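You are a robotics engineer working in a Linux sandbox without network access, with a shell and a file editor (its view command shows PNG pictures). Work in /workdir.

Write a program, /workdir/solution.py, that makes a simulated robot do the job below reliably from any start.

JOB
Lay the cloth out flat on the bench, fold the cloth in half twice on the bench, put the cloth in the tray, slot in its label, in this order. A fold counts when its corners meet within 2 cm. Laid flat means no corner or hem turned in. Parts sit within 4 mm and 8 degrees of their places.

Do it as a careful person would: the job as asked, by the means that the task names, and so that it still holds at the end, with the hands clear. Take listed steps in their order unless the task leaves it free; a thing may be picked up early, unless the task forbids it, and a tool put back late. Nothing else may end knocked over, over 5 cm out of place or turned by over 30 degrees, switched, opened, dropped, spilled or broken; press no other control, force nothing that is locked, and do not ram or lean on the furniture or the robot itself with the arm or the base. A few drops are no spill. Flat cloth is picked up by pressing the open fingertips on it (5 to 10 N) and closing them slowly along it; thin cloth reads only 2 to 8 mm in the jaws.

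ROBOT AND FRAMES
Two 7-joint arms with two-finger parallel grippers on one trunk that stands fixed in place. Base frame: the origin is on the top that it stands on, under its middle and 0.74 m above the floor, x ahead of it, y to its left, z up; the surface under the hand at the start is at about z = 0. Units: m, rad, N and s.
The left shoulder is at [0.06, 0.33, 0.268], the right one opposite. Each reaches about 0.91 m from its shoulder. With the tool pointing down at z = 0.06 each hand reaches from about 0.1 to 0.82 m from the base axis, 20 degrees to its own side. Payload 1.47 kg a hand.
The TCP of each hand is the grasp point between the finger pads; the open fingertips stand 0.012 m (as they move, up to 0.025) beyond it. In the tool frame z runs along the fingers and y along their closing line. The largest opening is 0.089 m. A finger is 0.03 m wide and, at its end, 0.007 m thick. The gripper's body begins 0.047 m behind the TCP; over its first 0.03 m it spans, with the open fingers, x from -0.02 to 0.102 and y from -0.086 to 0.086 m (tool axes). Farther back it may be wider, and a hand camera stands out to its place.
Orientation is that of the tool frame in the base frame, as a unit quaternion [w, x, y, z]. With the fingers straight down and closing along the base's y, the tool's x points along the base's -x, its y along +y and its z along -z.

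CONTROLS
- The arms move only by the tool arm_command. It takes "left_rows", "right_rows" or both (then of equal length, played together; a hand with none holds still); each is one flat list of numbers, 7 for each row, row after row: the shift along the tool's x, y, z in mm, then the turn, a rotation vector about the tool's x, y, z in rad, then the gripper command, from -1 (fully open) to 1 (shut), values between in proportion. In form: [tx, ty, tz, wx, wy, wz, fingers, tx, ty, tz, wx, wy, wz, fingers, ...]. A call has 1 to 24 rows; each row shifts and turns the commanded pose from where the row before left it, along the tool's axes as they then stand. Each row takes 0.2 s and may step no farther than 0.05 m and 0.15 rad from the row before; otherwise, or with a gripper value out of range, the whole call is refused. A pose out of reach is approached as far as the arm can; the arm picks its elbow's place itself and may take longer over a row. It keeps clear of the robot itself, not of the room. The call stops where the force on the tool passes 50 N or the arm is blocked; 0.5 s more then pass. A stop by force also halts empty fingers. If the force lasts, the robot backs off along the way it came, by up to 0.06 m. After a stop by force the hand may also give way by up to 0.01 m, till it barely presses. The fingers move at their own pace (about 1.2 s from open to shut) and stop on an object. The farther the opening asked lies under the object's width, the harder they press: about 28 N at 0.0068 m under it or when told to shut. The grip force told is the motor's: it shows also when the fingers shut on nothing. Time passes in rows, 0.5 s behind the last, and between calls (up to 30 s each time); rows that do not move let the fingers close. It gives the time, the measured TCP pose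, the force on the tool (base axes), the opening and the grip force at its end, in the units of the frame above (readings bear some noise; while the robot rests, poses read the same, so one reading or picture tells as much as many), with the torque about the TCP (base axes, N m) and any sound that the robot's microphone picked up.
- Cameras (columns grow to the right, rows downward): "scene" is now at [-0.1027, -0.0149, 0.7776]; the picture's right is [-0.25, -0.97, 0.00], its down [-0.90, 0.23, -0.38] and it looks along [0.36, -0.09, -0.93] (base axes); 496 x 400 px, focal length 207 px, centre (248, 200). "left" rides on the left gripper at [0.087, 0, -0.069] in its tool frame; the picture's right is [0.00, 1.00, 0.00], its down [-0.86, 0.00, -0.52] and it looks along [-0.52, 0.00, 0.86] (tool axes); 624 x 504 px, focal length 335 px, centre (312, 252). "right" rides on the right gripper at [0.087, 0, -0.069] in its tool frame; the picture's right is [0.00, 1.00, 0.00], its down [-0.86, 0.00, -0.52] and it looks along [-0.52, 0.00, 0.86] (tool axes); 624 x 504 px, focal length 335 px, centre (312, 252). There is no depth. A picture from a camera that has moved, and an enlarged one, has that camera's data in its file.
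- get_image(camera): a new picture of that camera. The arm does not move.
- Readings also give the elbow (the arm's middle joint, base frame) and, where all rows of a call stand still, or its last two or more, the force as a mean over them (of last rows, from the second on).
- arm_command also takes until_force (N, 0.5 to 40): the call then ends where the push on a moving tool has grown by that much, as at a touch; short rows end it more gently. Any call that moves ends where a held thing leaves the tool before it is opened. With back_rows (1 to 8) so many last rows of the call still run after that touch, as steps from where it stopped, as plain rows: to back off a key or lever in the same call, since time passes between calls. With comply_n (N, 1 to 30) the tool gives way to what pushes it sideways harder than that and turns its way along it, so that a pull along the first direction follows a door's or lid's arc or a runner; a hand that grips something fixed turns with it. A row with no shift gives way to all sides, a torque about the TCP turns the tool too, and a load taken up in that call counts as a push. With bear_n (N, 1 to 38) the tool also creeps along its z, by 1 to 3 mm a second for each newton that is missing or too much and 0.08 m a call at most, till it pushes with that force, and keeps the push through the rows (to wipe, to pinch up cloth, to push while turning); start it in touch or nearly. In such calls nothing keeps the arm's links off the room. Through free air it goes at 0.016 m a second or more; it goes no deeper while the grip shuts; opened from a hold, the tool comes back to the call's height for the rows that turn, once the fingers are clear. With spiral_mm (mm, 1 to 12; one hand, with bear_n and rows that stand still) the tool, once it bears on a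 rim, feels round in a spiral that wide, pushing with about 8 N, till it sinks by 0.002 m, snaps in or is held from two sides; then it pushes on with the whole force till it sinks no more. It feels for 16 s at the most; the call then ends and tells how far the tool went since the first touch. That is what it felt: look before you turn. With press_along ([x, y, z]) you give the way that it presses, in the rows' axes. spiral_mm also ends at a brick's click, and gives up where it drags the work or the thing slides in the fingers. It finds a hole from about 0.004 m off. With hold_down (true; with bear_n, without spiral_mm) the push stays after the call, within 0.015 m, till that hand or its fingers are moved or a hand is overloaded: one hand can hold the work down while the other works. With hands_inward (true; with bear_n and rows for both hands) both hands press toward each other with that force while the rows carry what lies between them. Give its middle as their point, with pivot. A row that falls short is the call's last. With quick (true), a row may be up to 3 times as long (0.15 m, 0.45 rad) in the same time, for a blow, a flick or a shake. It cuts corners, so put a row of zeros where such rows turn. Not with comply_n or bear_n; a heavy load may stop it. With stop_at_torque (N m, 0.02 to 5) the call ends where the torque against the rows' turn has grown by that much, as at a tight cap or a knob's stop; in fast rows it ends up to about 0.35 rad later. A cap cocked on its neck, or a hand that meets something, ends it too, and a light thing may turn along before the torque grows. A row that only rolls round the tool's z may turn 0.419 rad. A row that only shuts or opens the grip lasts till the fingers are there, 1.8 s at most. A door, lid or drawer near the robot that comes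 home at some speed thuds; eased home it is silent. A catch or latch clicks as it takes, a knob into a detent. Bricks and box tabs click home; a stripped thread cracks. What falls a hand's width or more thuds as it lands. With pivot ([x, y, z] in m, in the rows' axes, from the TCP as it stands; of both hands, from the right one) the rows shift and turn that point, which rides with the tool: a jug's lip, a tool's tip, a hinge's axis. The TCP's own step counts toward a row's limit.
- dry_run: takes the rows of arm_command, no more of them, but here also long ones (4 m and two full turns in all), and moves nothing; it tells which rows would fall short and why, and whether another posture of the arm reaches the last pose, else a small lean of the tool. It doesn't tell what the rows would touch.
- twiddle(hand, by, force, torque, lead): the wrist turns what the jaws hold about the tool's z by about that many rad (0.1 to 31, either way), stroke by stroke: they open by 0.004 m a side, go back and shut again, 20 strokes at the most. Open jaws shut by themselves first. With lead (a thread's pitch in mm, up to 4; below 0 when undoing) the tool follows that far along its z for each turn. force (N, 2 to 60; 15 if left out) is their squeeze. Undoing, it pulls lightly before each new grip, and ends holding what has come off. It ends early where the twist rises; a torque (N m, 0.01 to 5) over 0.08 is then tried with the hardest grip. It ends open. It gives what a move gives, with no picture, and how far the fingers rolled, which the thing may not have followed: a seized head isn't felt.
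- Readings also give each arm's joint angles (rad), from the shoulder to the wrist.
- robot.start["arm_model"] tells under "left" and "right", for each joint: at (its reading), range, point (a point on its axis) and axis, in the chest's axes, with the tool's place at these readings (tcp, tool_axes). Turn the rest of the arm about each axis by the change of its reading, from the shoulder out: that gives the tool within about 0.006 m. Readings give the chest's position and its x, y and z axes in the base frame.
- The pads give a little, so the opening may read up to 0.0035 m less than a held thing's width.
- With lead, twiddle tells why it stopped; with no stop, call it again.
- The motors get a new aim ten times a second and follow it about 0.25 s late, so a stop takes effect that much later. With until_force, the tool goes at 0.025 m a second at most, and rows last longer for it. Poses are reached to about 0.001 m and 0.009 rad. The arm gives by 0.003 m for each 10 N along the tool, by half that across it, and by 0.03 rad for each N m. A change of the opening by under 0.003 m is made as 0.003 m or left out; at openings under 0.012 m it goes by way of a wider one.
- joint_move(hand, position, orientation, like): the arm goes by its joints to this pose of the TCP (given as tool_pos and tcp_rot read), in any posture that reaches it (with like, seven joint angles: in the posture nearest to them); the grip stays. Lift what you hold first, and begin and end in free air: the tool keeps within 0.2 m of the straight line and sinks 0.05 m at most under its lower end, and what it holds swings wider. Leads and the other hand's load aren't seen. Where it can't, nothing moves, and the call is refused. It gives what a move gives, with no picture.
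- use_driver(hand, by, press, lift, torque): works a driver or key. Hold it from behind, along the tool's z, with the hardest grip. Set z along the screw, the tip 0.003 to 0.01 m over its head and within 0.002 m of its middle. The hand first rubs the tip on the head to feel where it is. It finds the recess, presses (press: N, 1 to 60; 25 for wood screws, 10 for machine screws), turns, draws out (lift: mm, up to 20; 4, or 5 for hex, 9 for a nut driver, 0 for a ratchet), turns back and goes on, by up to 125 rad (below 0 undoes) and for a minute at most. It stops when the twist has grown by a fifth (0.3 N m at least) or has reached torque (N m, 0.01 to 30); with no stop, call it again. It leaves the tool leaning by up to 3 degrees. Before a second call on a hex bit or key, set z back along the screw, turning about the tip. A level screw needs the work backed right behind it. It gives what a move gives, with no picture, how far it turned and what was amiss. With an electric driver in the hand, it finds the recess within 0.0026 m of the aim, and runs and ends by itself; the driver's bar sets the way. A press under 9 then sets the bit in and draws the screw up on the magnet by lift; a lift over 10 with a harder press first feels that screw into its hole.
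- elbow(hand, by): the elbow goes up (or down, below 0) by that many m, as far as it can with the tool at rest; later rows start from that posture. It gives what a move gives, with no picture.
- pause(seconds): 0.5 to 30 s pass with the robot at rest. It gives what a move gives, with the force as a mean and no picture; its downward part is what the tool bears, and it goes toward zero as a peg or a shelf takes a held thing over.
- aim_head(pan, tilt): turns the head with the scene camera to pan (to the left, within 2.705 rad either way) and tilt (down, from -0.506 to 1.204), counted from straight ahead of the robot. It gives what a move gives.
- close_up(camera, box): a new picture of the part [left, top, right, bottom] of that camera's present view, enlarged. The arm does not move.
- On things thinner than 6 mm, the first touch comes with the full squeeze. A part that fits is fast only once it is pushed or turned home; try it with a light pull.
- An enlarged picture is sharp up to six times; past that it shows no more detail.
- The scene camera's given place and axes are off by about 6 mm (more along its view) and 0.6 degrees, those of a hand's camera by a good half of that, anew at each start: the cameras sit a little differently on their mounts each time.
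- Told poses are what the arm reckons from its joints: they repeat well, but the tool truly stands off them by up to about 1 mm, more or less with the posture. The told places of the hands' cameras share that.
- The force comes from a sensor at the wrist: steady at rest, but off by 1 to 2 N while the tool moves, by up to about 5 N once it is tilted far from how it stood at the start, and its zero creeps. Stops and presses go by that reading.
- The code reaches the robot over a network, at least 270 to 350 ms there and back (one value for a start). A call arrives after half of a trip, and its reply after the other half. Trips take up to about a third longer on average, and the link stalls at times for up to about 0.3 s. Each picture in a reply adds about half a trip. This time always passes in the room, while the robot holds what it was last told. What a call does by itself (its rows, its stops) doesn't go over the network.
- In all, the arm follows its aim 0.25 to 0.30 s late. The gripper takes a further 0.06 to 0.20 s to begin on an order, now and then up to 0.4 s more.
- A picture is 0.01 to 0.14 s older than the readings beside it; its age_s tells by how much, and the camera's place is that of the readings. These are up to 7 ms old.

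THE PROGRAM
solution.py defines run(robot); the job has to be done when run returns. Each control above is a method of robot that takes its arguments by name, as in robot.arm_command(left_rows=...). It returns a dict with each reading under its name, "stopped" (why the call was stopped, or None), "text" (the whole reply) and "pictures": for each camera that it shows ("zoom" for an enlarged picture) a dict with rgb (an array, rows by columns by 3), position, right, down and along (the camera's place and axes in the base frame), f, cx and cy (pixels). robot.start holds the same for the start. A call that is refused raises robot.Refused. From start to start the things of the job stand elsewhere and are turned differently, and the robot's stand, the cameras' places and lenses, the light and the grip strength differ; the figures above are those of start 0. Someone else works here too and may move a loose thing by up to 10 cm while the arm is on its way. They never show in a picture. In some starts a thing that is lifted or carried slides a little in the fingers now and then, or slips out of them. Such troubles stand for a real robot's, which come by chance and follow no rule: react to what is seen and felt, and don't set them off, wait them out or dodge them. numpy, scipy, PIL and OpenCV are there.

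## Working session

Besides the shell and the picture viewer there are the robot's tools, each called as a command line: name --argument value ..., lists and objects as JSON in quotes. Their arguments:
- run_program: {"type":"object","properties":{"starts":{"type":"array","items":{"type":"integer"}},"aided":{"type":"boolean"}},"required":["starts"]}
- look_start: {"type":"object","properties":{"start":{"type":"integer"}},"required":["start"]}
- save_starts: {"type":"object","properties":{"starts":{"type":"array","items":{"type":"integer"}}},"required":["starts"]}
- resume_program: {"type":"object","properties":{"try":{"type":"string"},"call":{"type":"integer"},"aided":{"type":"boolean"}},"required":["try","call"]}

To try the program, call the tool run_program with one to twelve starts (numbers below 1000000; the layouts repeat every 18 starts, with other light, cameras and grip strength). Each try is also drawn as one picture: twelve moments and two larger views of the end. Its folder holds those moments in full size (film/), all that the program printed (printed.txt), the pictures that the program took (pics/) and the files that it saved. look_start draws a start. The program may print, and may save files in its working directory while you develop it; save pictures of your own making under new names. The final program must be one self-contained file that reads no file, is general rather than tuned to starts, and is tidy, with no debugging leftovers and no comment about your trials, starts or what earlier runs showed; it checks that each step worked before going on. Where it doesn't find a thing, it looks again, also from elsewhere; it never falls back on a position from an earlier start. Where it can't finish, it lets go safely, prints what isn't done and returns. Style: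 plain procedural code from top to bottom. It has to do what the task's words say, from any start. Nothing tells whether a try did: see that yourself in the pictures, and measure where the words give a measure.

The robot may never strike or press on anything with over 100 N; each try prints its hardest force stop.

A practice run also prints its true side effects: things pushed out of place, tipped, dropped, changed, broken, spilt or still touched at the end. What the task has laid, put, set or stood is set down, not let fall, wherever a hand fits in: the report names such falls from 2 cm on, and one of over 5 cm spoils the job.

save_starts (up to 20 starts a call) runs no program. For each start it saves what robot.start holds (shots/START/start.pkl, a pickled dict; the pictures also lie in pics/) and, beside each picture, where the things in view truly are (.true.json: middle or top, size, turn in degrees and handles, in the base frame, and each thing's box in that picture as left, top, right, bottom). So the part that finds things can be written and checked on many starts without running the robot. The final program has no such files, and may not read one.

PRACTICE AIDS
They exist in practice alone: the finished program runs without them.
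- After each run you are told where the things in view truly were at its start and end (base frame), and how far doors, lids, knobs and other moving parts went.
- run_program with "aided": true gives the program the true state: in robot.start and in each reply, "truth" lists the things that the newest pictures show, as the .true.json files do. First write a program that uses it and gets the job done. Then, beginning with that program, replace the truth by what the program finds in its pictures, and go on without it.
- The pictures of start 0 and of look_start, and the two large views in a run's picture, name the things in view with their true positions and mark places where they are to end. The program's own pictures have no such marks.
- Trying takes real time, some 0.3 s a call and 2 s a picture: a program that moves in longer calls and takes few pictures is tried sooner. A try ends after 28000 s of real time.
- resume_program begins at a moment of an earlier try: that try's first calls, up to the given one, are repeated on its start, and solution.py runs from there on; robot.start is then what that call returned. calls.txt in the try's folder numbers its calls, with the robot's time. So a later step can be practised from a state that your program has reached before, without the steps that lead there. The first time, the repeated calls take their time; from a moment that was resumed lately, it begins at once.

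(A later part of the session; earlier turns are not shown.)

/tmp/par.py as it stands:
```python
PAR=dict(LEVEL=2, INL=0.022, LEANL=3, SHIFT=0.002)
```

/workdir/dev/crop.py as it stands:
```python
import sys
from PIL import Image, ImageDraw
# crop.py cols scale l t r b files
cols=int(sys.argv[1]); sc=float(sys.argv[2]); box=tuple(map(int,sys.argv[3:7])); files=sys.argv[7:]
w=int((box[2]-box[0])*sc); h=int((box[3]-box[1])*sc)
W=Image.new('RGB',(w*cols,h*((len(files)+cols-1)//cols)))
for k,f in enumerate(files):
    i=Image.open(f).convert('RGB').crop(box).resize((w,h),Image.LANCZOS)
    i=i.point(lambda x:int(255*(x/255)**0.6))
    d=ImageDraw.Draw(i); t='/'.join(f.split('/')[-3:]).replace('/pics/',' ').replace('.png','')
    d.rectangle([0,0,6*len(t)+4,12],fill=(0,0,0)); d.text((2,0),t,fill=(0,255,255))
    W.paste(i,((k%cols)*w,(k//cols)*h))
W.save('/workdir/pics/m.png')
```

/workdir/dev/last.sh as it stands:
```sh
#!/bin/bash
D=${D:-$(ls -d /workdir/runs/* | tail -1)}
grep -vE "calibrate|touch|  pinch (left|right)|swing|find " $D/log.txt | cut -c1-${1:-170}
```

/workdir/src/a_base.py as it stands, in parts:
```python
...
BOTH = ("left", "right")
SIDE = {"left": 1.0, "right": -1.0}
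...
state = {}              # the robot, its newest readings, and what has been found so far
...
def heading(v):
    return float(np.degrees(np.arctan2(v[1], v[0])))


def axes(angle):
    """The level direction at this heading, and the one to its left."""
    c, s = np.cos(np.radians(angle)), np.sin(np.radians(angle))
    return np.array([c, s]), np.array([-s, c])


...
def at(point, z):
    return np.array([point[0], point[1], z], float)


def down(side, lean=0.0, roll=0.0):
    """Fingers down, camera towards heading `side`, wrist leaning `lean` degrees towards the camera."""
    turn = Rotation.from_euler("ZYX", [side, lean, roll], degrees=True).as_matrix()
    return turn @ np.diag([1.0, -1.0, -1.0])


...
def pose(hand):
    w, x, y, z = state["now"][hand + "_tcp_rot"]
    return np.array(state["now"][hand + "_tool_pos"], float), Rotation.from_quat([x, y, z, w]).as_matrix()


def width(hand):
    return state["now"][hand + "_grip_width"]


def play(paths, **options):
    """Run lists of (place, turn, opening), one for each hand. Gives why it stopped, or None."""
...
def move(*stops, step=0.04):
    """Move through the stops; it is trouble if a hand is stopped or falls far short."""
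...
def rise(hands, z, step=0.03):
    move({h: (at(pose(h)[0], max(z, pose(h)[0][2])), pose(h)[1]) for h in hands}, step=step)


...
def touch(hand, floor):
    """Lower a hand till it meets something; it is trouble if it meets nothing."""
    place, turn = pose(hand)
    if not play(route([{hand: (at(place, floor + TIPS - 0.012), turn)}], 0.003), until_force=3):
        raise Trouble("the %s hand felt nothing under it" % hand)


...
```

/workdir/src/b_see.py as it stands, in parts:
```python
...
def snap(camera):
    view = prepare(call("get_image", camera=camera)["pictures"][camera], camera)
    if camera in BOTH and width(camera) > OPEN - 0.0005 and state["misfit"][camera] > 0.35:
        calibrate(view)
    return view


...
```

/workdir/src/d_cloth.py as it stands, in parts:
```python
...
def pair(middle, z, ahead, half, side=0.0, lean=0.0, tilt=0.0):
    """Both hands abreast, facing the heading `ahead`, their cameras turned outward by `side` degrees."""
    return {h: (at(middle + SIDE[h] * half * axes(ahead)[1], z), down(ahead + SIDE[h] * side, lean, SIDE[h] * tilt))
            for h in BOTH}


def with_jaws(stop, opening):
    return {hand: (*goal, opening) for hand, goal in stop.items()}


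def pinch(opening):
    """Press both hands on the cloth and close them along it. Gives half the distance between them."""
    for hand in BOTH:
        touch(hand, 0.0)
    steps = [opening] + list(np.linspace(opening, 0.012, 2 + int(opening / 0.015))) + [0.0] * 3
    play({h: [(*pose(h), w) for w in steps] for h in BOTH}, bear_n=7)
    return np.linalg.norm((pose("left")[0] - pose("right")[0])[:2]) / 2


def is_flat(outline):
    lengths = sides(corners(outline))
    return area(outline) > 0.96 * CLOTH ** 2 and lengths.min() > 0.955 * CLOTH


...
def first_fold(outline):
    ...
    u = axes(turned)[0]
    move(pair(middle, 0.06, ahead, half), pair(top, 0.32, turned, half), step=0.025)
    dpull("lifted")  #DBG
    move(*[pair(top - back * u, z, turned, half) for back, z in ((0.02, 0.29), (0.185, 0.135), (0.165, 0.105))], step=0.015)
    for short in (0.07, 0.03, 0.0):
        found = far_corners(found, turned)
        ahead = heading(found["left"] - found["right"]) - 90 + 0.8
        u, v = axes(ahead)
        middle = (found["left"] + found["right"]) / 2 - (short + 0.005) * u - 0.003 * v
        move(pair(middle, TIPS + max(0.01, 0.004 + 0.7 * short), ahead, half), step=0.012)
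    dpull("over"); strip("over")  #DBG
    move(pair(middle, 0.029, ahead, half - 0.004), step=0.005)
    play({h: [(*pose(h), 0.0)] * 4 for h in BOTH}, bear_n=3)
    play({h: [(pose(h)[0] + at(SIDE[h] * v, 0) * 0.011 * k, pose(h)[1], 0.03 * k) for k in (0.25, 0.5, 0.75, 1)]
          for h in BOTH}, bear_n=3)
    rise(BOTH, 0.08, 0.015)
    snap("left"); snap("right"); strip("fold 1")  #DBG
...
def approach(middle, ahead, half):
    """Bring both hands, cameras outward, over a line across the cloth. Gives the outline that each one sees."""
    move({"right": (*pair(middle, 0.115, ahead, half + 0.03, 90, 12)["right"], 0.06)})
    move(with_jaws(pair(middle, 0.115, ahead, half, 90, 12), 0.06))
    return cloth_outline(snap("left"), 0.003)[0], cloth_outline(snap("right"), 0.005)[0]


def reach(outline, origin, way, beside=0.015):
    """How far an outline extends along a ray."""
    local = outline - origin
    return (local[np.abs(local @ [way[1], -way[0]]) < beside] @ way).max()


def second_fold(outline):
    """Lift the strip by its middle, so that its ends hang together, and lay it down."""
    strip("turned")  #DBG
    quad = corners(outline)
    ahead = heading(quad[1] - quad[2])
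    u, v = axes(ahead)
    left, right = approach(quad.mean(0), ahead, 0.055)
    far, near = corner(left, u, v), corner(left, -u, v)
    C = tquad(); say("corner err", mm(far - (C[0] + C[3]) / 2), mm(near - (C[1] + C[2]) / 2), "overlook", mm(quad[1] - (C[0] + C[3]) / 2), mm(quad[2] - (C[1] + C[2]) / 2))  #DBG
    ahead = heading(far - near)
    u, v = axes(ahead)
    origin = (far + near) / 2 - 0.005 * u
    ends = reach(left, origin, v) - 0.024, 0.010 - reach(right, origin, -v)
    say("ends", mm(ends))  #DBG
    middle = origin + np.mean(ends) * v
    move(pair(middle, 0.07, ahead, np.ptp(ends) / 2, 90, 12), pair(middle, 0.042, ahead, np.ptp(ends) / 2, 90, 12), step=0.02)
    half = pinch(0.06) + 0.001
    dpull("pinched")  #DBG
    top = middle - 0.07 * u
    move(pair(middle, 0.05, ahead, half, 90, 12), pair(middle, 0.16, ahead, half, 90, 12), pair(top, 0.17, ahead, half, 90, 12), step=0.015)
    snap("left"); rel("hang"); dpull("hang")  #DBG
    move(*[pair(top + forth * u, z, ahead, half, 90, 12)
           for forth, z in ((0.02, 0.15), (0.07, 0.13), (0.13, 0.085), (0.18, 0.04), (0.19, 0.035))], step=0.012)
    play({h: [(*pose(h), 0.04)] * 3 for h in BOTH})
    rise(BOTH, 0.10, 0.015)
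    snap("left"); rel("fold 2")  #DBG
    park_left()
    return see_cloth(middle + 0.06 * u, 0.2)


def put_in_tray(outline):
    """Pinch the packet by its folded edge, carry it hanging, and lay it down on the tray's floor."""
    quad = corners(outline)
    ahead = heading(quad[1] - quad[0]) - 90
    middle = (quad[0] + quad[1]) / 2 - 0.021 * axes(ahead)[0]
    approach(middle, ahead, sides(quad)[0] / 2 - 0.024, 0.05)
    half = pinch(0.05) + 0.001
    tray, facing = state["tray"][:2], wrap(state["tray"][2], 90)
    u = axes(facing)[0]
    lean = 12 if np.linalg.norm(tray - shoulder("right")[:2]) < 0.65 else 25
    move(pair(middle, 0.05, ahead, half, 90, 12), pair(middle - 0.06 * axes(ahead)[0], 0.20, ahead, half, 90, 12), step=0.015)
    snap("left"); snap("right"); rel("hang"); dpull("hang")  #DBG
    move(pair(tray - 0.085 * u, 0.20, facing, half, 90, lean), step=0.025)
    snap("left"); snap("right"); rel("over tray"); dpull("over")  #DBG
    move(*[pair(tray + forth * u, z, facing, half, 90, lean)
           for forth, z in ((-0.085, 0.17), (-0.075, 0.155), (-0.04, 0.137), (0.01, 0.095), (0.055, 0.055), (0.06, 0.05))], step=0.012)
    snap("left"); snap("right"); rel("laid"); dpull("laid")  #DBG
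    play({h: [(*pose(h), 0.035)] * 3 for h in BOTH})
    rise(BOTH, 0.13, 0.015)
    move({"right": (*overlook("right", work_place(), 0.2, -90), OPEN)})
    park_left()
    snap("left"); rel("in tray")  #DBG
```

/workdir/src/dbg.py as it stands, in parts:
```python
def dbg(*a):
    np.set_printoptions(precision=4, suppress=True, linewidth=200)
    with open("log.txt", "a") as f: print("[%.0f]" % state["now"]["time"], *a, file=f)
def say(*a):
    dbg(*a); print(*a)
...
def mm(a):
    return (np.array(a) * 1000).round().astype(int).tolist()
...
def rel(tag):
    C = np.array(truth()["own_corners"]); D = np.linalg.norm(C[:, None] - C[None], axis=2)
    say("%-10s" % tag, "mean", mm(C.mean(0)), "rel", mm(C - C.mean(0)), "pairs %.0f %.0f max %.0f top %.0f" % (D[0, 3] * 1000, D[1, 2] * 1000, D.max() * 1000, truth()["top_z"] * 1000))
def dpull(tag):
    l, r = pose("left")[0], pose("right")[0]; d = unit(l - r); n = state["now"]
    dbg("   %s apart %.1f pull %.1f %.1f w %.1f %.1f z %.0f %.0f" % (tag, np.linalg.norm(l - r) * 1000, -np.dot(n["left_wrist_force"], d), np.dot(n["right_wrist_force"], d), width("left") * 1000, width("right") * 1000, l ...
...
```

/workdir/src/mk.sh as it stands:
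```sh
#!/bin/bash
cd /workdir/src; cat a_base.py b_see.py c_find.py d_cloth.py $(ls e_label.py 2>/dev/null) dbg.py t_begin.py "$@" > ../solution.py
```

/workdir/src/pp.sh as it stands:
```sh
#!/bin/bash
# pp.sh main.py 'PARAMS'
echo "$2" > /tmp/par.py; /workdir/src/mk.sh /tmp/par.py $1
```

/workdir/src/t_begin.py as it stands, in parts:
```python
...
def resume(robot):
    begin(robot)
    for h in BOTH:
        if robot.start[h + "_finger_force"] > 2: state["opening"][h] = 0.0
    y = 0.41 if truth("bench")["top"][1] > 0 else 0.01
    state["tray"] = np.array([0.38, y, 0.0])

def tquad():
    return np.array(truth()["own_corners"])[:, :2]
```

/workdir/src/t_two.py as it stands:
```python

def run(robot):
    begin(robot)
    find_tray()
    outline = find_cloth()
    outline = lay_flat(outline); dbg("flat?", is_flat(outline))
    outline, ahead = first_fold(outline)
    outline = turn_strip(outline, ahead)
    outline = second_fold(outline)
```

View /workdir/pics/m.png

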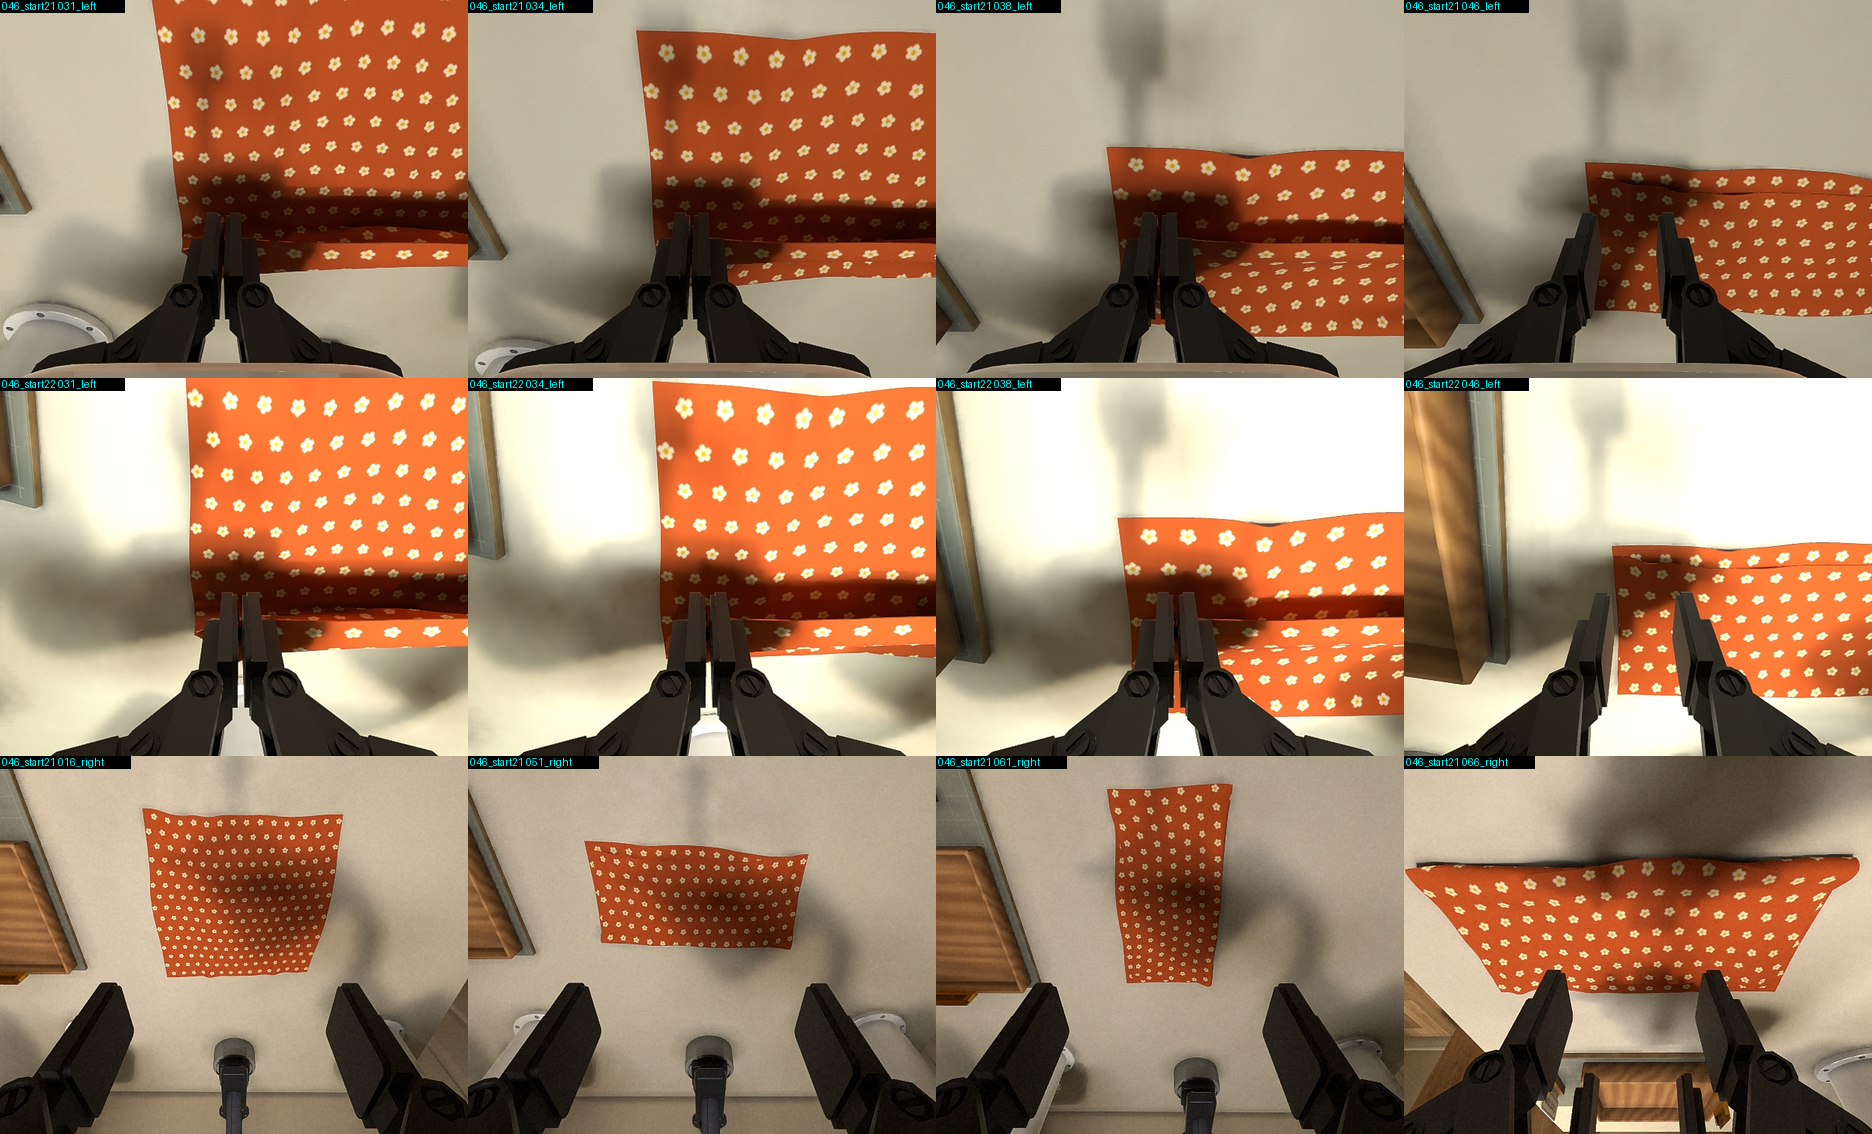

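```bash
cd /workdir/src; python3 - <<'E'
s=open('d_cloth.py').read()
a=s.index("def pinch("); b=s.index("def is_flat(")
s=s[:a]+'''def twist(hand):
    """Torque about the fingers' breadth, which tells how unevenly the two fingertips bear."""
    return np.dot(state["now"][hand + "_moment"], pose(hand)[1][:, 0])


def press(opening):
    """Set both hands on the cloth, and rock them till all fingertips bear alike."""
    free = {hand: twist(hand) for hand in BOTH}
    for hand in BOTH:
        touch(hand, 0.0)
    rock = dict.fromkeys(BOTH, 0.0)
    for _ in range(5):
        play({h: [(pose(h)[0], pose(h)[1] @ Rotation.from_rotvec([rock[h], 0, 0]).as_matrix(), opening)] * 3
              for h in BOTH}, bear_n=7)
        uneven = {hand: (twist(hand) - free[hand]) / (3.5 * opening) for hand in BOTH}
        dbg("uneven", np.round(list(uneven.values()), 2))  #DBG
        rock = {hand: 0.008 * np.clip(share, -1, 1) * (abs(share) > 0.2) for hand, share in uneven.items()}
        if max(map(abs, uneven.values())) < 0.35:
            break


def pinch(opening):
    """Press both hands on the cloth and close them along it. Gives half the distance between them."""
    press(opening)
    steps = list(np.linspace(opening, 0.012, 2 + int(opening / 0.015))) + [0.0] * 3
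    play({h: [(*pose(h), w) for w in steps] for h in BOTH}, bear_n=7)
    return np.linalg.norm((pose("left")[0] - pose("right")[0])[:2]) / 2


'''+s[b:]
s=s.replace("(short + 0.005) * u","(short + 0.002) * u")
s=s.replace('''    """Both hands abreast, facing the heading `ahead`, their cameras turned outward by `side` degrees."""
    return {h: (at(middle + SIDE[h] * half * axes(ahead)[1], z), down(ahead + SIDE[h] * side, lean, SIDE[h] * tilt))
            for h in BOTH}''','''    """Both hands abreast, facing the heading `ahead`, their cameras turned outward by `side` degrees."""
    return {h: (at(middle + SIDE[h] * half * axes(ahead)[1], z), down(ahead + SIDE[h] * side, outward, SIDE[h] * tilt))
            for h, outward in zip(BOTH, np.broadcast_to(lean, 2))}''')
a=s.index("def second_fold("); b=s.index("def put_in_tray(")
t=s[a:b].replace("90, 12)","90, LEANS)").replace("- 0.005 * u","- 0.007 * u").replace("- 0.024, 0.010","- 0.022, 0.010").replace("pair(middle, 0.16,","pair(middle, 0.175,").replace("pair(top, 0.17,","pair(top, 0.185,").replace("((0.02, 0.15),","((0.02, 0.155),")
s=s[:a]+"LEANS = (3, 12)\n"+t+s[b:]
open('d_cloth.py','w').write(s)
E
./mk.sh t_two.py
```

```text
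(no output)
```

run_program --starts '[22,21,1,7,11,3]' --aided true

```text
start 22: the program ran to its end; ended at 154 s after 70 calls; force stops 0; side effects: none; picture: runs/056_start22/film.png
truly, at the start (base frame, m): cloth middle [0.213, -0.71, 0.006], its own corners [[0.334, -0.832, 0.003], [0.365, -0.625, 0.005], [0.075, -0.61, 0.001], [0.068, -0.747, 0.001]], 59% lying open; bench top [0.225, -0.22, 0.0], turned 90.0 degrees; tray top [0.38, 0.01, 0.014], turned 90.0 degrees; label card middle [0.55, -0.03, 0.035], turned 90.0 degrees; tray middle [0.38, 0.01, 0.037], turned 90.0 degrees; fabric project board middle [0.42, 0.01, 0.012], turned 90.0 degrees
truly, at the end (base frame, m): cloth middle [0.48, -0.249, 0.004], its own corners [[0.413, -0.172, 0.001], [0.414, -0.185, 0.004], [0.413, -0.173, 0.003], [0.411, -0.183, 0.002]], 26% lying open; bench top [0.225, -0.22, 0.0], turned 90.0 degrees; tray top [0.38, 0.01, 0.014], turned 90.0 degrees; label card middle [0.55, -0.03, 0.035], turned 90.0 degrees; tray middle [0.38, 0.01, 0.037], turned 90.0 degrees; fabric project board middle [0.42, 0.01, 0.012], turned 90.0 degrees
over       top-bottom (ahead, left): right [7, 20] left [-3, -20] len [244, 284] top 22
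fold 1     top-bottom (ahead, left): right [8, -6] left [-2, -1] len [290, 285] top 13
turned     top-bottom (ahead, left): right [7, -7] left [-3, -1] len [293, 287] top 13
corner err [5, 4] [3, 1] overlook [2, 4] [2, 0]
ends [-17, -132]
hang       mean [328, -174, 41] rel [[4, 4, -8], [-3, -5, 9], [-4, 6, 3], [3, -6, -5]] pairs 10 13 max 20 top 181
fold 2     mean [413, -178, 2] rel [[0, 6, -2], [1, -7, 2], [0, 5, 0], [-2, -5, 0]] pairs 11 12 max 13 top 25

start 21: the program ran to its end; ended at 150 s after 69 calls; force stops 0; side effects: none; picture: runs/056_start21/film.png
truly, at the start (base frame, m): cloth middle [0.294, -0.287, 0.006], its own corners [[0.414, -0.409, 0.003], [0.447, -0.204, 0.005], [0.157, -0.186, 0.001], [0.149, -0.324, 0.001]], 60% lying open; bench top [0.225, 0.18, 0.0], turned 90.0 degrees; tray top [0.38, 0.41, 0.014], turned 90.0 degrees; label card middle [0.55, 0.37, 0.035], turned 90.0 degrees; tray middle [0.38, 0.41, 0.037], turned 90.0 degrees; fabric project board middle [0.42, 0.41, 0.012], turned 90.0 degrees
truly, at the end (base frame, m): cloth middle [0.478, 0.056, 0.004], its own corners [[0.41, 0.131, 0.001], [0.415, 0.131, 0.003], [0.411, 0.138, 0.002], [0.395, 0.098, 0.001]], 27% lying open; bench top [0.225, 0.18, 0.0], turned 90.0 degrees; tray top [0.38, 0.41, 0.014], turned 90.0 degrees; label card middle [0.55, 0.37, 0.035], turned 90.0 degrees; tray middle [0.38, 0.41, 0.037], turned 90.0 degrees; fabric project board middle [0.42, 0.41, 0.012], turned 90.0 degrees
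over       top-bottom (ahead, left): right [4, 17] left [-2, -21] len [245, 284] top 22
fold 1     top-bottom (ahead, left): right [12, -4] left [-1, -2] len [289, 288] top 13
turned     top-bottom (ahead, left): right [12, -5] left [0, -2] len [291, 288] top 13
corner err [3, 6] [1, 0] overlook [2, 5] [1, -1]
ends [-21, -135]
hang       mean [335, 128, 36] rel [[3, 9, -1], [-6, 1, 12], [-8, 14, 6], [12, -24, -16]] pairs 37 14 max 49 top 181
fold 2     mean [408, 124, 2] rel [[2, 7, -1], [7, 7, 1], [3, 14, 0], [-13, -26, -1]] pairs 36 8 max 43 top 25

start 1: the program ran to its end; ended at 152 s after 71 calls; force stops 0; side effects: none; picture: runs/056_start1/film.png
truly, at the start (base frame, m): cloth middle [0.209, -0.663, 0.006], its own corners [[0.367, -0.728, 0.003], [0.317, -0.526, 0.005], [0.043, -0.624, 0.001], [0.091, -0.754, 0.001]], 60% lying open; bench top [0.225, -0.22, 0.0], turned 90.0 degrees; tray top [0.38, 0.01, 0.014], turned 90.0 degrees; label card middle [0.55, -0.03, 0.035], turned 90.0 degrees; tray middle [0.38, 0.01, 0.037], turned 90.0 degrees; fabric project board middle [0.42, 0.01, 0.012], turned 90.0 degrees
truly, at the end (base frame, m): cloth middle [0.479, -0.242, 0.005], its own corners [[0.414, -0.162, 0.001], [0.412, -0.174, 0.004], [0.415, -0.163, 0.003], [0.41, -0.179, 0.001]], 25% lying open; bench top [0.225, -0.22, 0.0], turned 90.0 degrees; tray top [0.38, 0.01, 0.014], turned 90.0 degrees; label card middle [0.55, -0.03, 0.035], turned 90.0 degrees; tray middle [0.38, 0.01, 0.037], turned 90.0 degrees; fabric project board middle [0.42, 0.01, 0.012], turned 90.0 degrees
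over       top-bottom (ahead, left): right [11, 12] left [-5, -23] len [250, 284] top 22
fold 1     top-bottom (ahead, left): right [10, -8] left [-3, -1] len [294, 287] top 14
turned     top-bottom (ahead, left): right [10, -8] left [-2, -2] len [295, 289] top 14
corner err [2, 5] [1, 1] overlook [2, 3] [2, 0]
ends [-19, -134]
hang       mean [330, -177, 38] rel [[1, 8, -6], [0, -8, 8], [-2, 7, 4], [2, -7, -6]] pairs 15 16 max 21 top 179
fold 2     mean [413, -169, 2] rel [[1, 7, -1], [-1, -5, 2], [2, 6, 1], [-3, -10, -1]] pairs 17 11 max 17 top 30

start 7: the program ran to its end; ended at 156 s after 70 calls; force stops 0; side effects: none; picture: runs/056_start7/film.png
truly, at the start (base frame, m): cloth middle [0.292, -0.7, 0.006], its own corners [[0.433, -0.796, 0.003], [0.425, -0.588, 0.005], [0.137, -0.628, 0.001], [0.157, -0.765, 0.001]], 59% lying open; bench top [0.225, -0.22, 0.0], turned 90.0 degrees; tray top [0.38, 0.01, 0.014], turned 90.0 degrees; label card middle [0.55, -0.03, 0.035], turned 90.0 degrees; tray middle [0.38, 0.01, 0.037], turned 90.0 degrees; fabric project board middle [0.42, 0.01, 0.012], turned 90.0 degrees
truly, at the end (base frame, m): cloth middle [0.476, -0.253, 0.003], its own corners [[0.399, -0.182, 0.001], [0.416, -0.179, 0.004], [0.412, -0.174, 0.002], [0.398, -0.197, 0.002]], 26% lying open; bench top [0.225, -0.22, 0.0], turned 90.0 degrees; tray top [0.38, 0.01, 0.014], turned 90.0 degrees; label card middle [0.55, -0.03, 0.035], turned 90.0 degrees; tray middle [0.38, 0.01, 0.037], turned 90.0 degrees; fabric project board middle [0.42, 0.01, 0.012], turned 90.0 degrees
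over       top-bottom (ahead, left): right [6, 19] left [-5, -23] len [241, 283] top 22
fold 1     top-bottom (ahead, left): right [11, -5] left [-3, -3] len [289, 287] top 14
turned     top-bottom (ahead, left): right [11, -6] left [-4, -4] len [291, 290] top 14
corner err [-1, 5] [0, 1] overlook [1, 3] [-1, 0]
ends [-18, -133]
hang       mean [336, -183, 34] rel [[6, 0, -12], [-5, 4, 16], [-5, 8, 7], [4, -13, -10]] pairs 13 10 max 32 top 181
fold 2     mean [406, -183, 2] rel [[-7, 1, -1], [10, 4, 2], [6, 9, 0], [-8, -14, 0]] pairs 15 7 max 27 top 19

start 11: the program ran to its end; ended at 157 s after 71 calls; force stops 0; side effects: none; picture: runs/056_start11/film.png
truly, at the start (base frame, m): cloth middle [0.179, -0.651, 0.006], its own corners [[0.299, -0.772, 0.003], [0.332, -0.567, 0.005], [0.042, -0.549, 0.001], [0.033, -0.686, 0.001]], 60% lying open; bench top [0.225, -0.22, 0.0], turned 90.0 degrees; tray top [0.38, 0.01, 0.014], turned 90.0 degrees; label card middle [0.55, -0.03, 0.035], turned 90.0 degrees; tray middle [0.38, 0.01, 0.037], turned 90.0 degrees; fabric project board middle [0.42, 0.01, 0.012], turned 90.0 degrees
truly, at the end (base frame, m): cloth middle [0.48, -0.253, 0.005], its own corners [[0.421, -0.17, 0.001], [0.417, -0.18, 0.004], [0.417, -0.171, 0.003], [0.414, -0.191, 0.001]], 25% lying open; bench top [0.225, -0.22, 0.0], turned 90.0 degrees; tray top [0.38, 0.01, 0.014], turned 90.0 degrees; label card middle [0.55, -0.03, 0.035], turned 90.0 degrees; tray middle [0.38, 0.01, 0.037], turned 90.0 degrees; fabric project board middle [0.42, 0.01, 0.012], turned 90.0 degrees
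over       top-bottom (ahead, left): right [5, 18] left [-4, -20] len [246, 284] top 22
fold 1     top-bottom (ahead, left): right [7, -3] left [-1, -2] len [291, 290] top 14
turned     top-bottom (ahead, left): right [9, -3] left [-2, -1] len [292, 291] top 13
corner err [0, 4] [2, 1] overlook [2, 4] [5, 0]
ends [-19, -134]
hang       mean [334, -180, 38] rel [[5, 5, -5], [-6, 2, 9], [-5, 7, 4], [6, -13, -8]] pairs 17 7 max 25 top 182
fold 2     mean [417, -178, 2] rel [[4, 8, -1], [0, -2, 2], [0, 7, 1], [-3, -13, -1]] pairs 22 9 max 22 top 24

start 3: the program ran to its end; ended at 147 s after 67 calls; force stops 0; side effects: none; picture: runs/056_start3/film.png
truly, at the start (base frame, m): cloth middle [0.294, -0.287, 0.006], its own corners [[0.414, -0.409, 0.003], [0.447, -0.204, 0.005], [0.156, -0.186, 0.001], [0.148, -0.324, 0.001]], 60% lying open; bench top [0.225, 0.18, 0.0], turned 90.0 degrees; tray top [0.38, 0.41, 0.014], turned 90.0 degrees; label card middle [0.55, 0.37, 0.035], turned 90.0 degrees; tray middle [0.38, 0.41, 0.037], turned 90.0 degrees; fabric project board middle [0.42, 0.41, 0.012], turned 90.0 degrees
truly, at the end (base frame, m): cloth middle [0.47, 0.059, 0.005], its own corners [[0.406, 0.136, 0.001], [0.413, 0.128, 0.004], [0.417, 0.145, 0.002], [0.4, 0.129, 0.002]], 26% lying open; bench top [0.225, 0.18, 0.0], turned 90.0 degrees; tray top [0.38, 0.41, 0.014], turned 90.0 degrees; label card middle [0.55, 0.37, 0.035], turned 90.0 degrees; tray middle [0.38, 0.41, 0.037], turned 90.0 degrees; fabric project board middle [0.42, 0.41, 0.012], turned 90.0 degrees
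over       top-bottom (ahead, left): right [5, 21] left [5, -21] len [243, 285] top 22
fold 1     top-bottom (ahead, left): right [8, -3] left [4, -2] len [292, 291] top 15
turned     top-bottom (ahead, left): right [8, -3] left [-11, 3] len [293, 287] top 14
corner err [2, 3] [1, 5] overlook [-1, 4] [-1, 5]
ends [-18, -135]
hang       mean [340, 128, 34] rel [[5, 2, -8], [-8, -6, 10], [1, 11, 9], [2, -7, -12]] pairs 9 18 max 27 top 180
fold 2     mean [409, 134, 2] rel [[-3, 2, -1], [4, -7, 2], [8, 10, 0], [-9, -6, 0]] pairs 9 18 max 23 top 23
```

```bash
cd /workdir; for s in 22 21 1 7 11 3; do echo == $s; D=runs/056_start$s dev/last.sh | grep -E "uneven|apart" | cut -c1-80 | tr '\n' ';'; echo; done; python3 dev/crop.py 6 1.3 200 0 424 400 $(for s in 22 21 1 7 11 3; do ls runs/056_start$s/pics/*left.png | tail -2 | head -1; done); cp pics/m.png pics/a.png; python3 dev/crop.py 2 1.4 0 110 624 260 $(for s in 22 21 1 7 11 3; do ls runs/056_start$s/pics/*left.png | tail -3 | head -1; done); python3 -c "
from PIL import Image
a=Image.open('pics/a.png');b=Image.open('pics/m.png');W=Image.new('RGB',(max(a.width,b.width),a.height+b.height));W.paste(a,(0,0));W.paste(b,(0,a.height));W.save('pics/m.png')"
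```

```text
== 22
[45] uneven [-0.11  0.76];[47] uneven [-0.12  0.76];[48] uneven [-0.31 -1.15];[50] uneven [ 0.07 -0.61];[51] uneven [-0.12  0.83];[63]    lifted apart 231.8 pull 4.1 4.4 w 2.8 2.8 z 314 315;[76]    over apart 232.7 pull 5.3 5.5 w 3.1 2.8 z 36 36;[121] uneven [ 0.25 -0.68];[123] uneven [ 0.25 -0.34];[132]    pinched apart 112.5 pull 0.3 0.8 w 3.6 3.1 z 28 28;[136]    hang apart 115.1 pull 0.3 0.7 w 3.6 3.1 z 180 182;
== 21
[41] uneven [ 0.76 -0.07];[43] uneven [-0.24  0.1 ];[58]    lifted apart 230.3 pull 3.4 3.4 w 2.4 2.4 z 316 315;[71]    over apart 232.0 pull 6.0 5.3 w 2.9 2.4 z 36 36;[117] uneven [ 1.   -0.59];[118] uneven [ 0.19 -0.49];[120] uneven [0.09 0.17];[128]    pinched apart 111.1 pull 1.3 -0.0 w 3.2 2.9 z 27 28;[132]    hang apart 115.1 pull 1.3 1.2 w 3.2 2.9 z 183 181;
== 1
[43] uneven [0.63 0.58];[45] uneven [0.51 0.21];[46] uneven [0.89 0.28];[48] uneven [-0.23 -0.87];[49] uneven [-0.32 -0.16];[61]    lifted apart 232.4 pull 3.8 4.1 w 2.3 2.9 z 314 315;[74]    over apart 233.5 pull 5.3 5.6 w 2.3 2.9 z 36 35;[118] uneven [ 0.38 -0.18];[120] uneven [ 0.38 -0.27];[121] uneven [-0.14  0.02];[130]    pinched apart 112.8 pull -0.1 0.3 w 3.6 6.5 z 27 29;[134]    hang apart 116.2 pull 0.2 -0.1 w 3.6 6.0 z 180 182;
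== 7
[44] uneven [0.44 0.73];[45] uneven [0.36 0.71];[47] uneven [-0.25 -0.5 ];[48] uneven [-0.33 -0.13];[64]    lifted apart 229.1 pull 2.4 2.1 w 2.3 2.3 z 314 317;[78]    over apart 230.8 pull 3.9 3.9 w 2.3 2.3 z 36 36;[122] uneven [ 0.29 -0.66];[123] uneven [ 0.43 -0.65];[125] uneven [-0.04  0.04];[134]    pinched apart 112.6 pull -0.2 0.1 w 3.2 3.2 z 27 28;[138]    hang apart 116.8 pull 1.7 1.6 w 3.2 2.7 z 181 182;
== 11
[44] uneven [-0.95 -0.52];[46] uneven [ 0.15 -0.71];[47] uneven [-0.03  0.63];[49] uneven [0.16 0.91];[50] uneven [-0.14 -0.7 ];[62]    lifted apart 230.9 pull 3.0 3.3 w 2.3 2.0 z 313 316;[76]    over apart 233.2 pull 5.6 5.9 w 2.7 2.0 z 35 36;[122] uneven [ 0.1  -0.63];[124] uneven [ 0.06 -0.59];[125] uneven [-0.04  0.24];[135]    pinched apart 112.6 pull -0.3 0.0 w 3.1 2.7 z 27 29;[139]    hang apart 116.7 pull 2.7 3.0 w 3.1 2.7 z 180 182;
== 3
[42] uneven [0.26 0.15];[53]    lifted apart 230.5 pull 4.3 3.9 w 1.9 2.4 z 315 314;[67]    over apart 233.1 pull 6.9 6.7 w 1.9 2.9 z 35 37;[114] uneven [ 0.73 -0.78];[115] uneven [ 0.73 -0.35];[116] uneven [-0.04 -0.31];[125]    pinched apart 115.5 pull -0.8 0.6 w 9.6 3.1 z 27 28;[129]    hang apart 120.9 pull 0.4 0.2 w 9.6 2.9 z 182 181;
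```

View /workdir/pics/m.png

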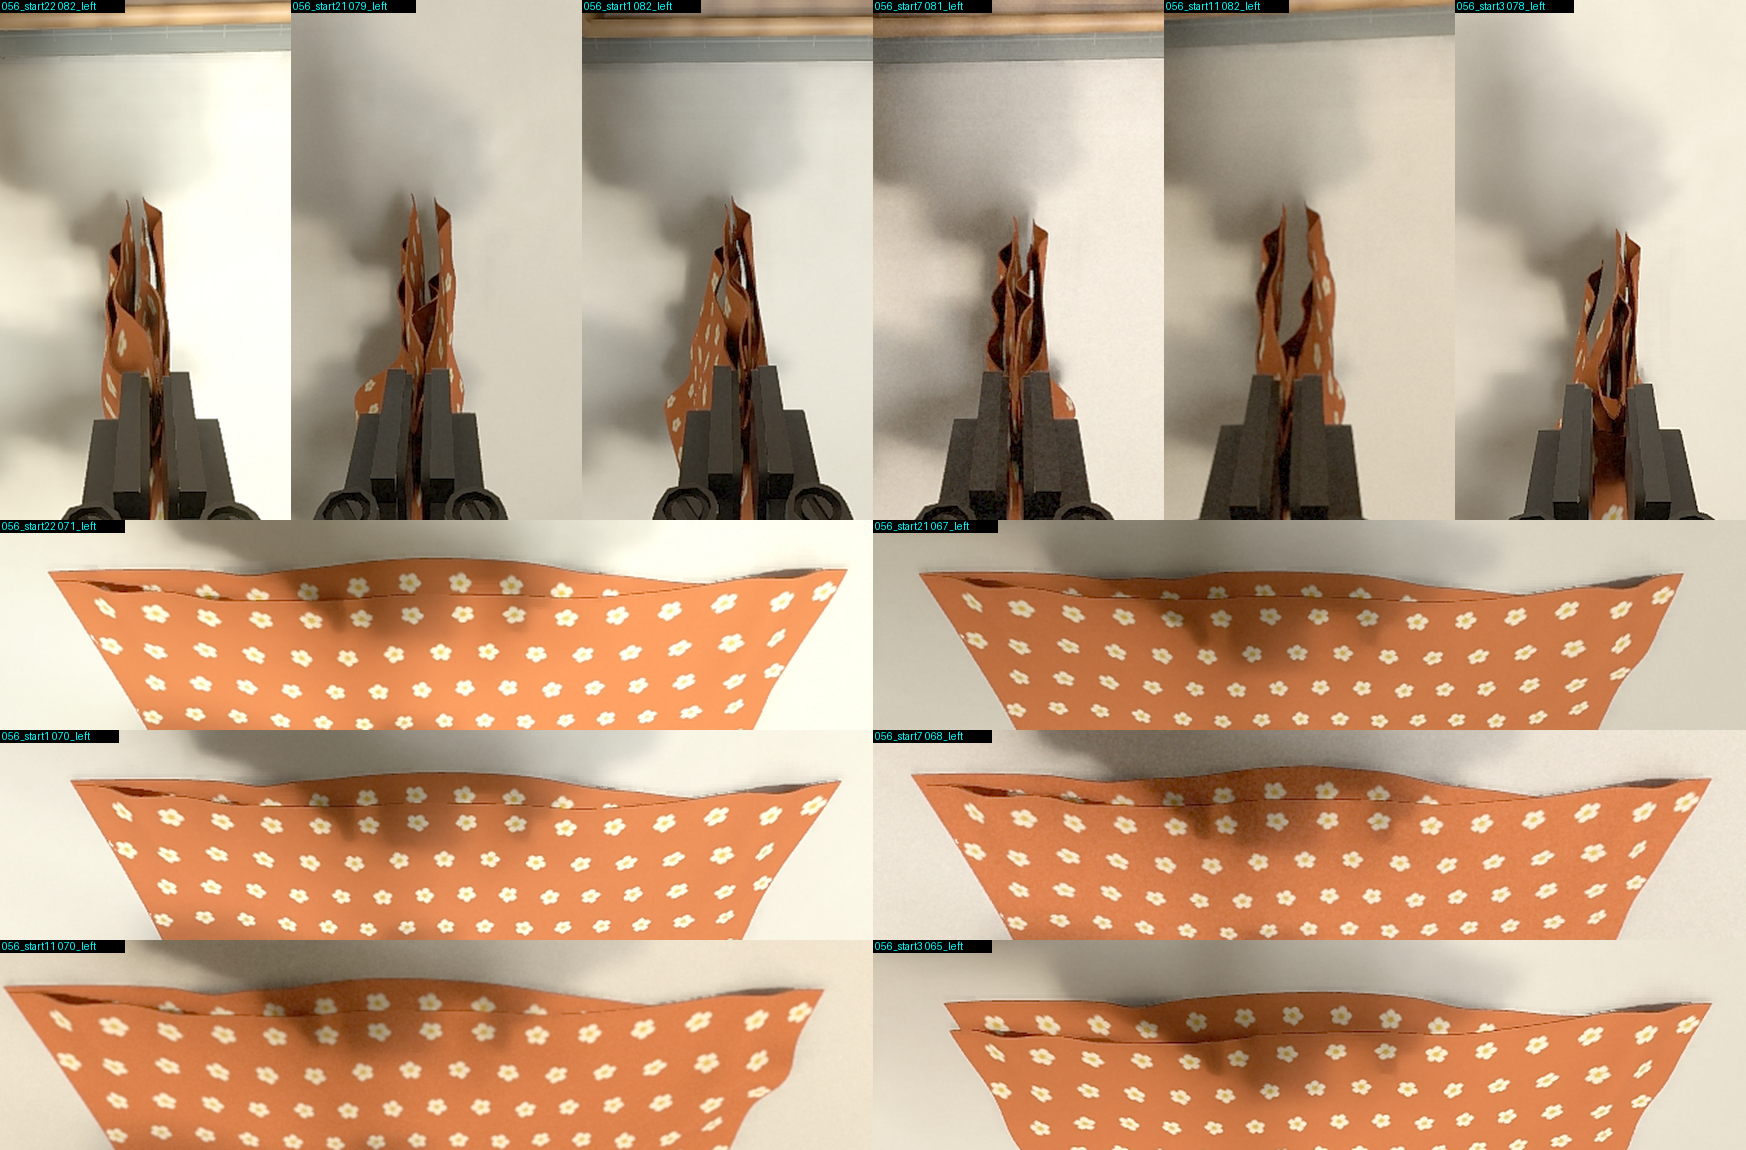

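```bash
cd /workdir; for s in 22 21 1 7 11 3; do echo -n "$s: "; t=$(grep -m1 "turned" runs/056_start$s/log.txt | sed 's/\[\([0-9]*\)\].*/\1/'); grep get_image runs/056_start$s/calls.txt | awk -v t=$t '$2>t-1 && $2<t+1 {print $1,$2}' | tr '\n' ' '; echo; done
cat > src/t_p.py <<'E'

def run(robot):
    resume(robot)
    P = dict(SHIFT=0.007, INL=0.016, INR=0.010, W0=0.06, LEANS=(12, 12), PICS=0, TENSION=0.001); P.update(PAR)
    snap("right")
    C = tquad()
    far, near = (C[0] + C[3]) / 2, (C[1] + C[2]) / 2
    ahead = heading(far - near)
    u, v = axes(ahead)
    left, right = approach((far + near) / 2 - 0.072 * v, ahead, 0.06)
    origin = (far + near) / 2 - P["SHIFT"] * u
    ends = reach(left, origin, v) - P["INL"], P["INR"] - reach(right, origin, -v)
    middle = origin + np.mean(ends) * v; W0 = P["W0"]; L = P["LEANS"]
    move(with_jaws(pair(middle, 0.07, ahead, np.ptp(ends) / 2, 90, L), W0), pair(middle, 0.042, ahead, np.ptp(ends) / 2, 90, L), step=0.02)
    half = pinch(W0) + P["TENSION"]
    snap("left")
    D = tquad() - C
    say("moved", mm(D @ u), mm(D @ v), "w", [mm(width(h)) for h in BOTH])
    top = middle - 0.07 * u
    move(pair(middle, 0.05, ahead, half, 90, L), pair(middle, 0.175, ahead, half, 90, L), pair(top, 0.185, ahead, half, 90, L), step=0.015)
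    snap("left"); rel("hang"); dpull("hang")
    move(*[pair(top + forth * u, z, ahead, half, 90, L)
           for forth, z in ((0.02, 0.155), (0.07, 0.13), (0.13, 0.085), (0.18, 0.04), (0.19, 0.035))], step=0.012)
    play({h: [(*pose(h), 0.04)] * 3 for h in BOTH})
    rise(BOTH, 0.10, 0.015)
    snap("left"); rel("fold 2")
E
src/pp.sh t_p.py 'PAR={}'
```

```text
22: 51 104.7 
21: 49 100.8 
1: 51 101.5 
7: 50 105.5 
11: 51 105.0 
3: 47 96.5 
```

resume_program --try "056_start21" --call 49 --aided true

```text
start 21: the program ran to its end; ended at 140 s after 19 calls; force stops 0; side effects: none; picture: runs/057_start21/film.png
truly, at the start (base frame, m): cloth middle [0.294, -0.287, 0.006], its own corners [[0.414, -0.409, 0.003], [0.447, -0.204, 0.005], [0.157, -0.186, 0.001], [0.149, -0.324, 0.001]], 60% lying open; bench top [0.225, 0.18, 0.0], turned 90.0 degrees; tray top [0.38, 0.41, 0.014], turned 90.0 degrees; label card middle [0.55, 0.37, 0.035], turned 90.0 degrees; tray middle [0.38, 0.41, 0.037], turned 90.0 degrees; fabric project board middle [0.42, 0.41, 0.012], turned 90.0 degrees
truly, at the end (base frame, m): cloth middle [0.48, 0.056, 0.004], its own corners [[0.41, 0.13, 0.001], [0.415, 0.127, 0.004], [0.409, 0.129, 0.003], [0.409, 0.12, 0.002]], 26% lying open; bench top [0.225, 0.18, 0.0], turned 90.0 degrees; tray top [0.38, 0.41, 0.014], turned 90.0 degrees; label card middle [0.55, 0.37, 0.035], turned 90.0 degrees; fabric project board middle [0.42, 0.41, 0.012], turned 90.0 degrees; tray middle [0.38, 0.41, 0.037], turned 90.0 degrees
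moved [-23, 24, 23, -24] [-5, -8, -7, -5] w [6, 7]
hang       mean [330, 130, 38] rel [[4, 1, -9], [-4, 2, 12], [-4, 3, 3], [4, -6, -4]] pairs 9 9 max 22 top 183
fold 2     mean [411, 126, 2] rel [[-1, 4, -2], [4, 1, 2], [-2, 3, 0], [-2, -7, 0]] pairs 10 6 max 10 top 23
```

resume_program --try "056_start7" --call 50 --aided true

```text
start 7: the program ran to its end; ended at 150 s after 19 calls; force stops 0; side effects: none; picture: runs/058_start7/film.png
truly, at the start (base frame, m): cloth middle [0.292, -0.7, 0.006], its own corners [[0.433, -0.796, 0.003], [0.425, -0.588, 0.005], [0.137, -0.628, 0.001], [0.157, -0.765, 0.001]], 59% lying open; bench top [0.225, -0.22, 0.0], turned 90.0 degrees; tray top [0.38, 0.01, 0.014], turned 90.0 degrees; label card middle [0.55, -0.03, 0.035], turned 90.0 degrees; tray middle [0.38, 0.01, 0.037], turned 90.0 degrees; fabric project board middle [0.42, 0.01, 0.012], turned 90.0 degrees
truly, at the end (base frame, m): cloth middle [0.456, -0.264, 0.012], its own corners [[0.412, -0.159, 0.001], [0.395, -0.198, 0.001], [0.354, -0.258, 0.001], [0.413, -0.266, 0.001]], 28% lying open; bench top [0.225, -0.22, 0.0], turned 90.0 degrees; tray top [0.38, 0.01, 0.014], turned 90.0 degrees; label card middle [0.55, -0.03, 0.035], turned 90.0 degrees; fabric project board middle [0.42, 0.01, 0.012], turned 90.0 degrees; tray middle [0.38, 0.01, 0.037], turned 90.0 degrees
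moved [-21, 24, 25, -21] [-5, -5, -1, -5] w [9, 4]
hang       mean [332, -219, 16] rel [[17, 47, 10], [-16, 19, 19], [-12, -29, -14], [10, -38, -14]] pairs 89 58 max 89 top 181
fold 2     mean [394, -220, 1] rel [[18, 61, 0], [2, 22, 0], [-40, -38, 0], [19, -46, 0]] pairs 107 73 max 115 top 34
```

resume_program --try "056_start11" --call 51 --aided true

```text
start 11: the program ran to its end; ended at 145 s after 18 calls; force stops 0; side effects: none; picture: runs/059_start11/film.png
truly, at the start (base frame, m): cloth middle [0.179, -0.651, 0.006], its own corners [[0.299, -0.772, 0.003], [0.332, -0.567, 0.005], [0.042, -0.549, 0.001], [0.033, -0.686, 0.001]], 60% lying open; bench top [0.225, -0.22, 0.0], turned 90.0 degrees; tray top [0.38, 0.01, 0.014], turned 90.0 degrees; label card middle [0.55, -0.03, 0.035], turned 90.0 degrees; tray middle [0.38, 0.01, 0.037], turned 90.0 degrees; fabric project board middle [0.42, 0.01, 0.012], turned 90.0 degrees
truly, at the end (base frame, m): cloth middle [0.46, -0.273, 0.007], its own corners [[0.405, -0.186, 0.001], [0.399, -0.202, 0.002], [0.377, -0.225, 0.012], [0.409, -0.254, 0.003]], 27% lying open; bench top [0.225, -0.22, 0.0], turned 90.0 degrees; tray top [0.38, 0.01, 0.014], turned 90.0 degrees; label card middle [0.55, -0.03, 0.035], turned 90.0 degrees; fabric project board middle [0.42, 0.01, 0.012], turned 90.0 degrees; tray middle [0.38, 0.01, 0.037], turned 90.0 degrees
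moved [-23, 26, 25, -22] [-9, -8, -3, -10] w [9, 3]
hang       mean [328, -216, 15] rel [[14, 27, 8], [-13, 15, 19], [-32, -18, -12], [30, -24, -14]] pairs 58 49 max 67 top 181
fold 2     mean [398, -217, 4] rel [[8, 31, -3], [2, 15, -2], [-21, -8, 8], [11, -37, -1]] pairs 68 33 max 68 top 26
```

resume_program --try "056_start3" --call 47 --aided true

```text
start 3: the program ran to its end; ended at 138 s after 17 calls; force stops 0; side effects: none; picture: runs/060_start3/film.png
truly, at the start (base frame, m): cloth middle [0.294, -0.287, 0.006], its own corners [[0.414, -0.409, 0.003], [0.447, -0.204, 0.005], [0.156, -0.186, 0.001], [0.148, -0.324, 0.001]], 60% lying open; bench top [0.225, 0.18, 0.0], turned 90.0 degrees; tray top [0.38, 0.41, 0.014], turned 90.0 degrees; label card middle [0.55, 0.37, 0.035], turned 90.0 degrees; tray middle [0.38, 0.41, 0.037], turned 90.0 degrees; fabric project board middle [0.42, 0.41, 0.012], turned 90.0 degrees
truly, at the end (base frame, m): cloth middle [0.461, 0.07, 0.007], its own corners [[0.432, 0.179, 0.001], [0.406, 0.124, 0.011], [0.395, 0.139, 0.005], [0.415, 0.162, 0.002]], 28% lying open; bench top [0.225, 0.18, 0.0], turned 90.0 degrees; tray top [0.38, 0.41, 0.014], turned 90.0 degrees; label card middle [0.55, 0.37, 0.035], turned 90.0 degrees; fabric project board middle [0.42, 0.41, 0.012], turned 90.0 degrees; tray middle [0.38, 0.41, 0.037], turned 90.0 degrees
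moved [-25, 23, 27, -23] [0, -13, -2, -1] w [2, 2]
hang       mean [330, 138, 30] rel [[10, 29, 8], [-7, -25, 5], [-11, -17, -13], [9, 14, -1]] pairs 18 21 max 57 top 172
fold 2     mean [412, 151, 5] rel [[20, 28, -4], [-6, -27, 6], [-17, -12, 0], [3, 11, -3]] pairs 24 20 max 62 top 24
```

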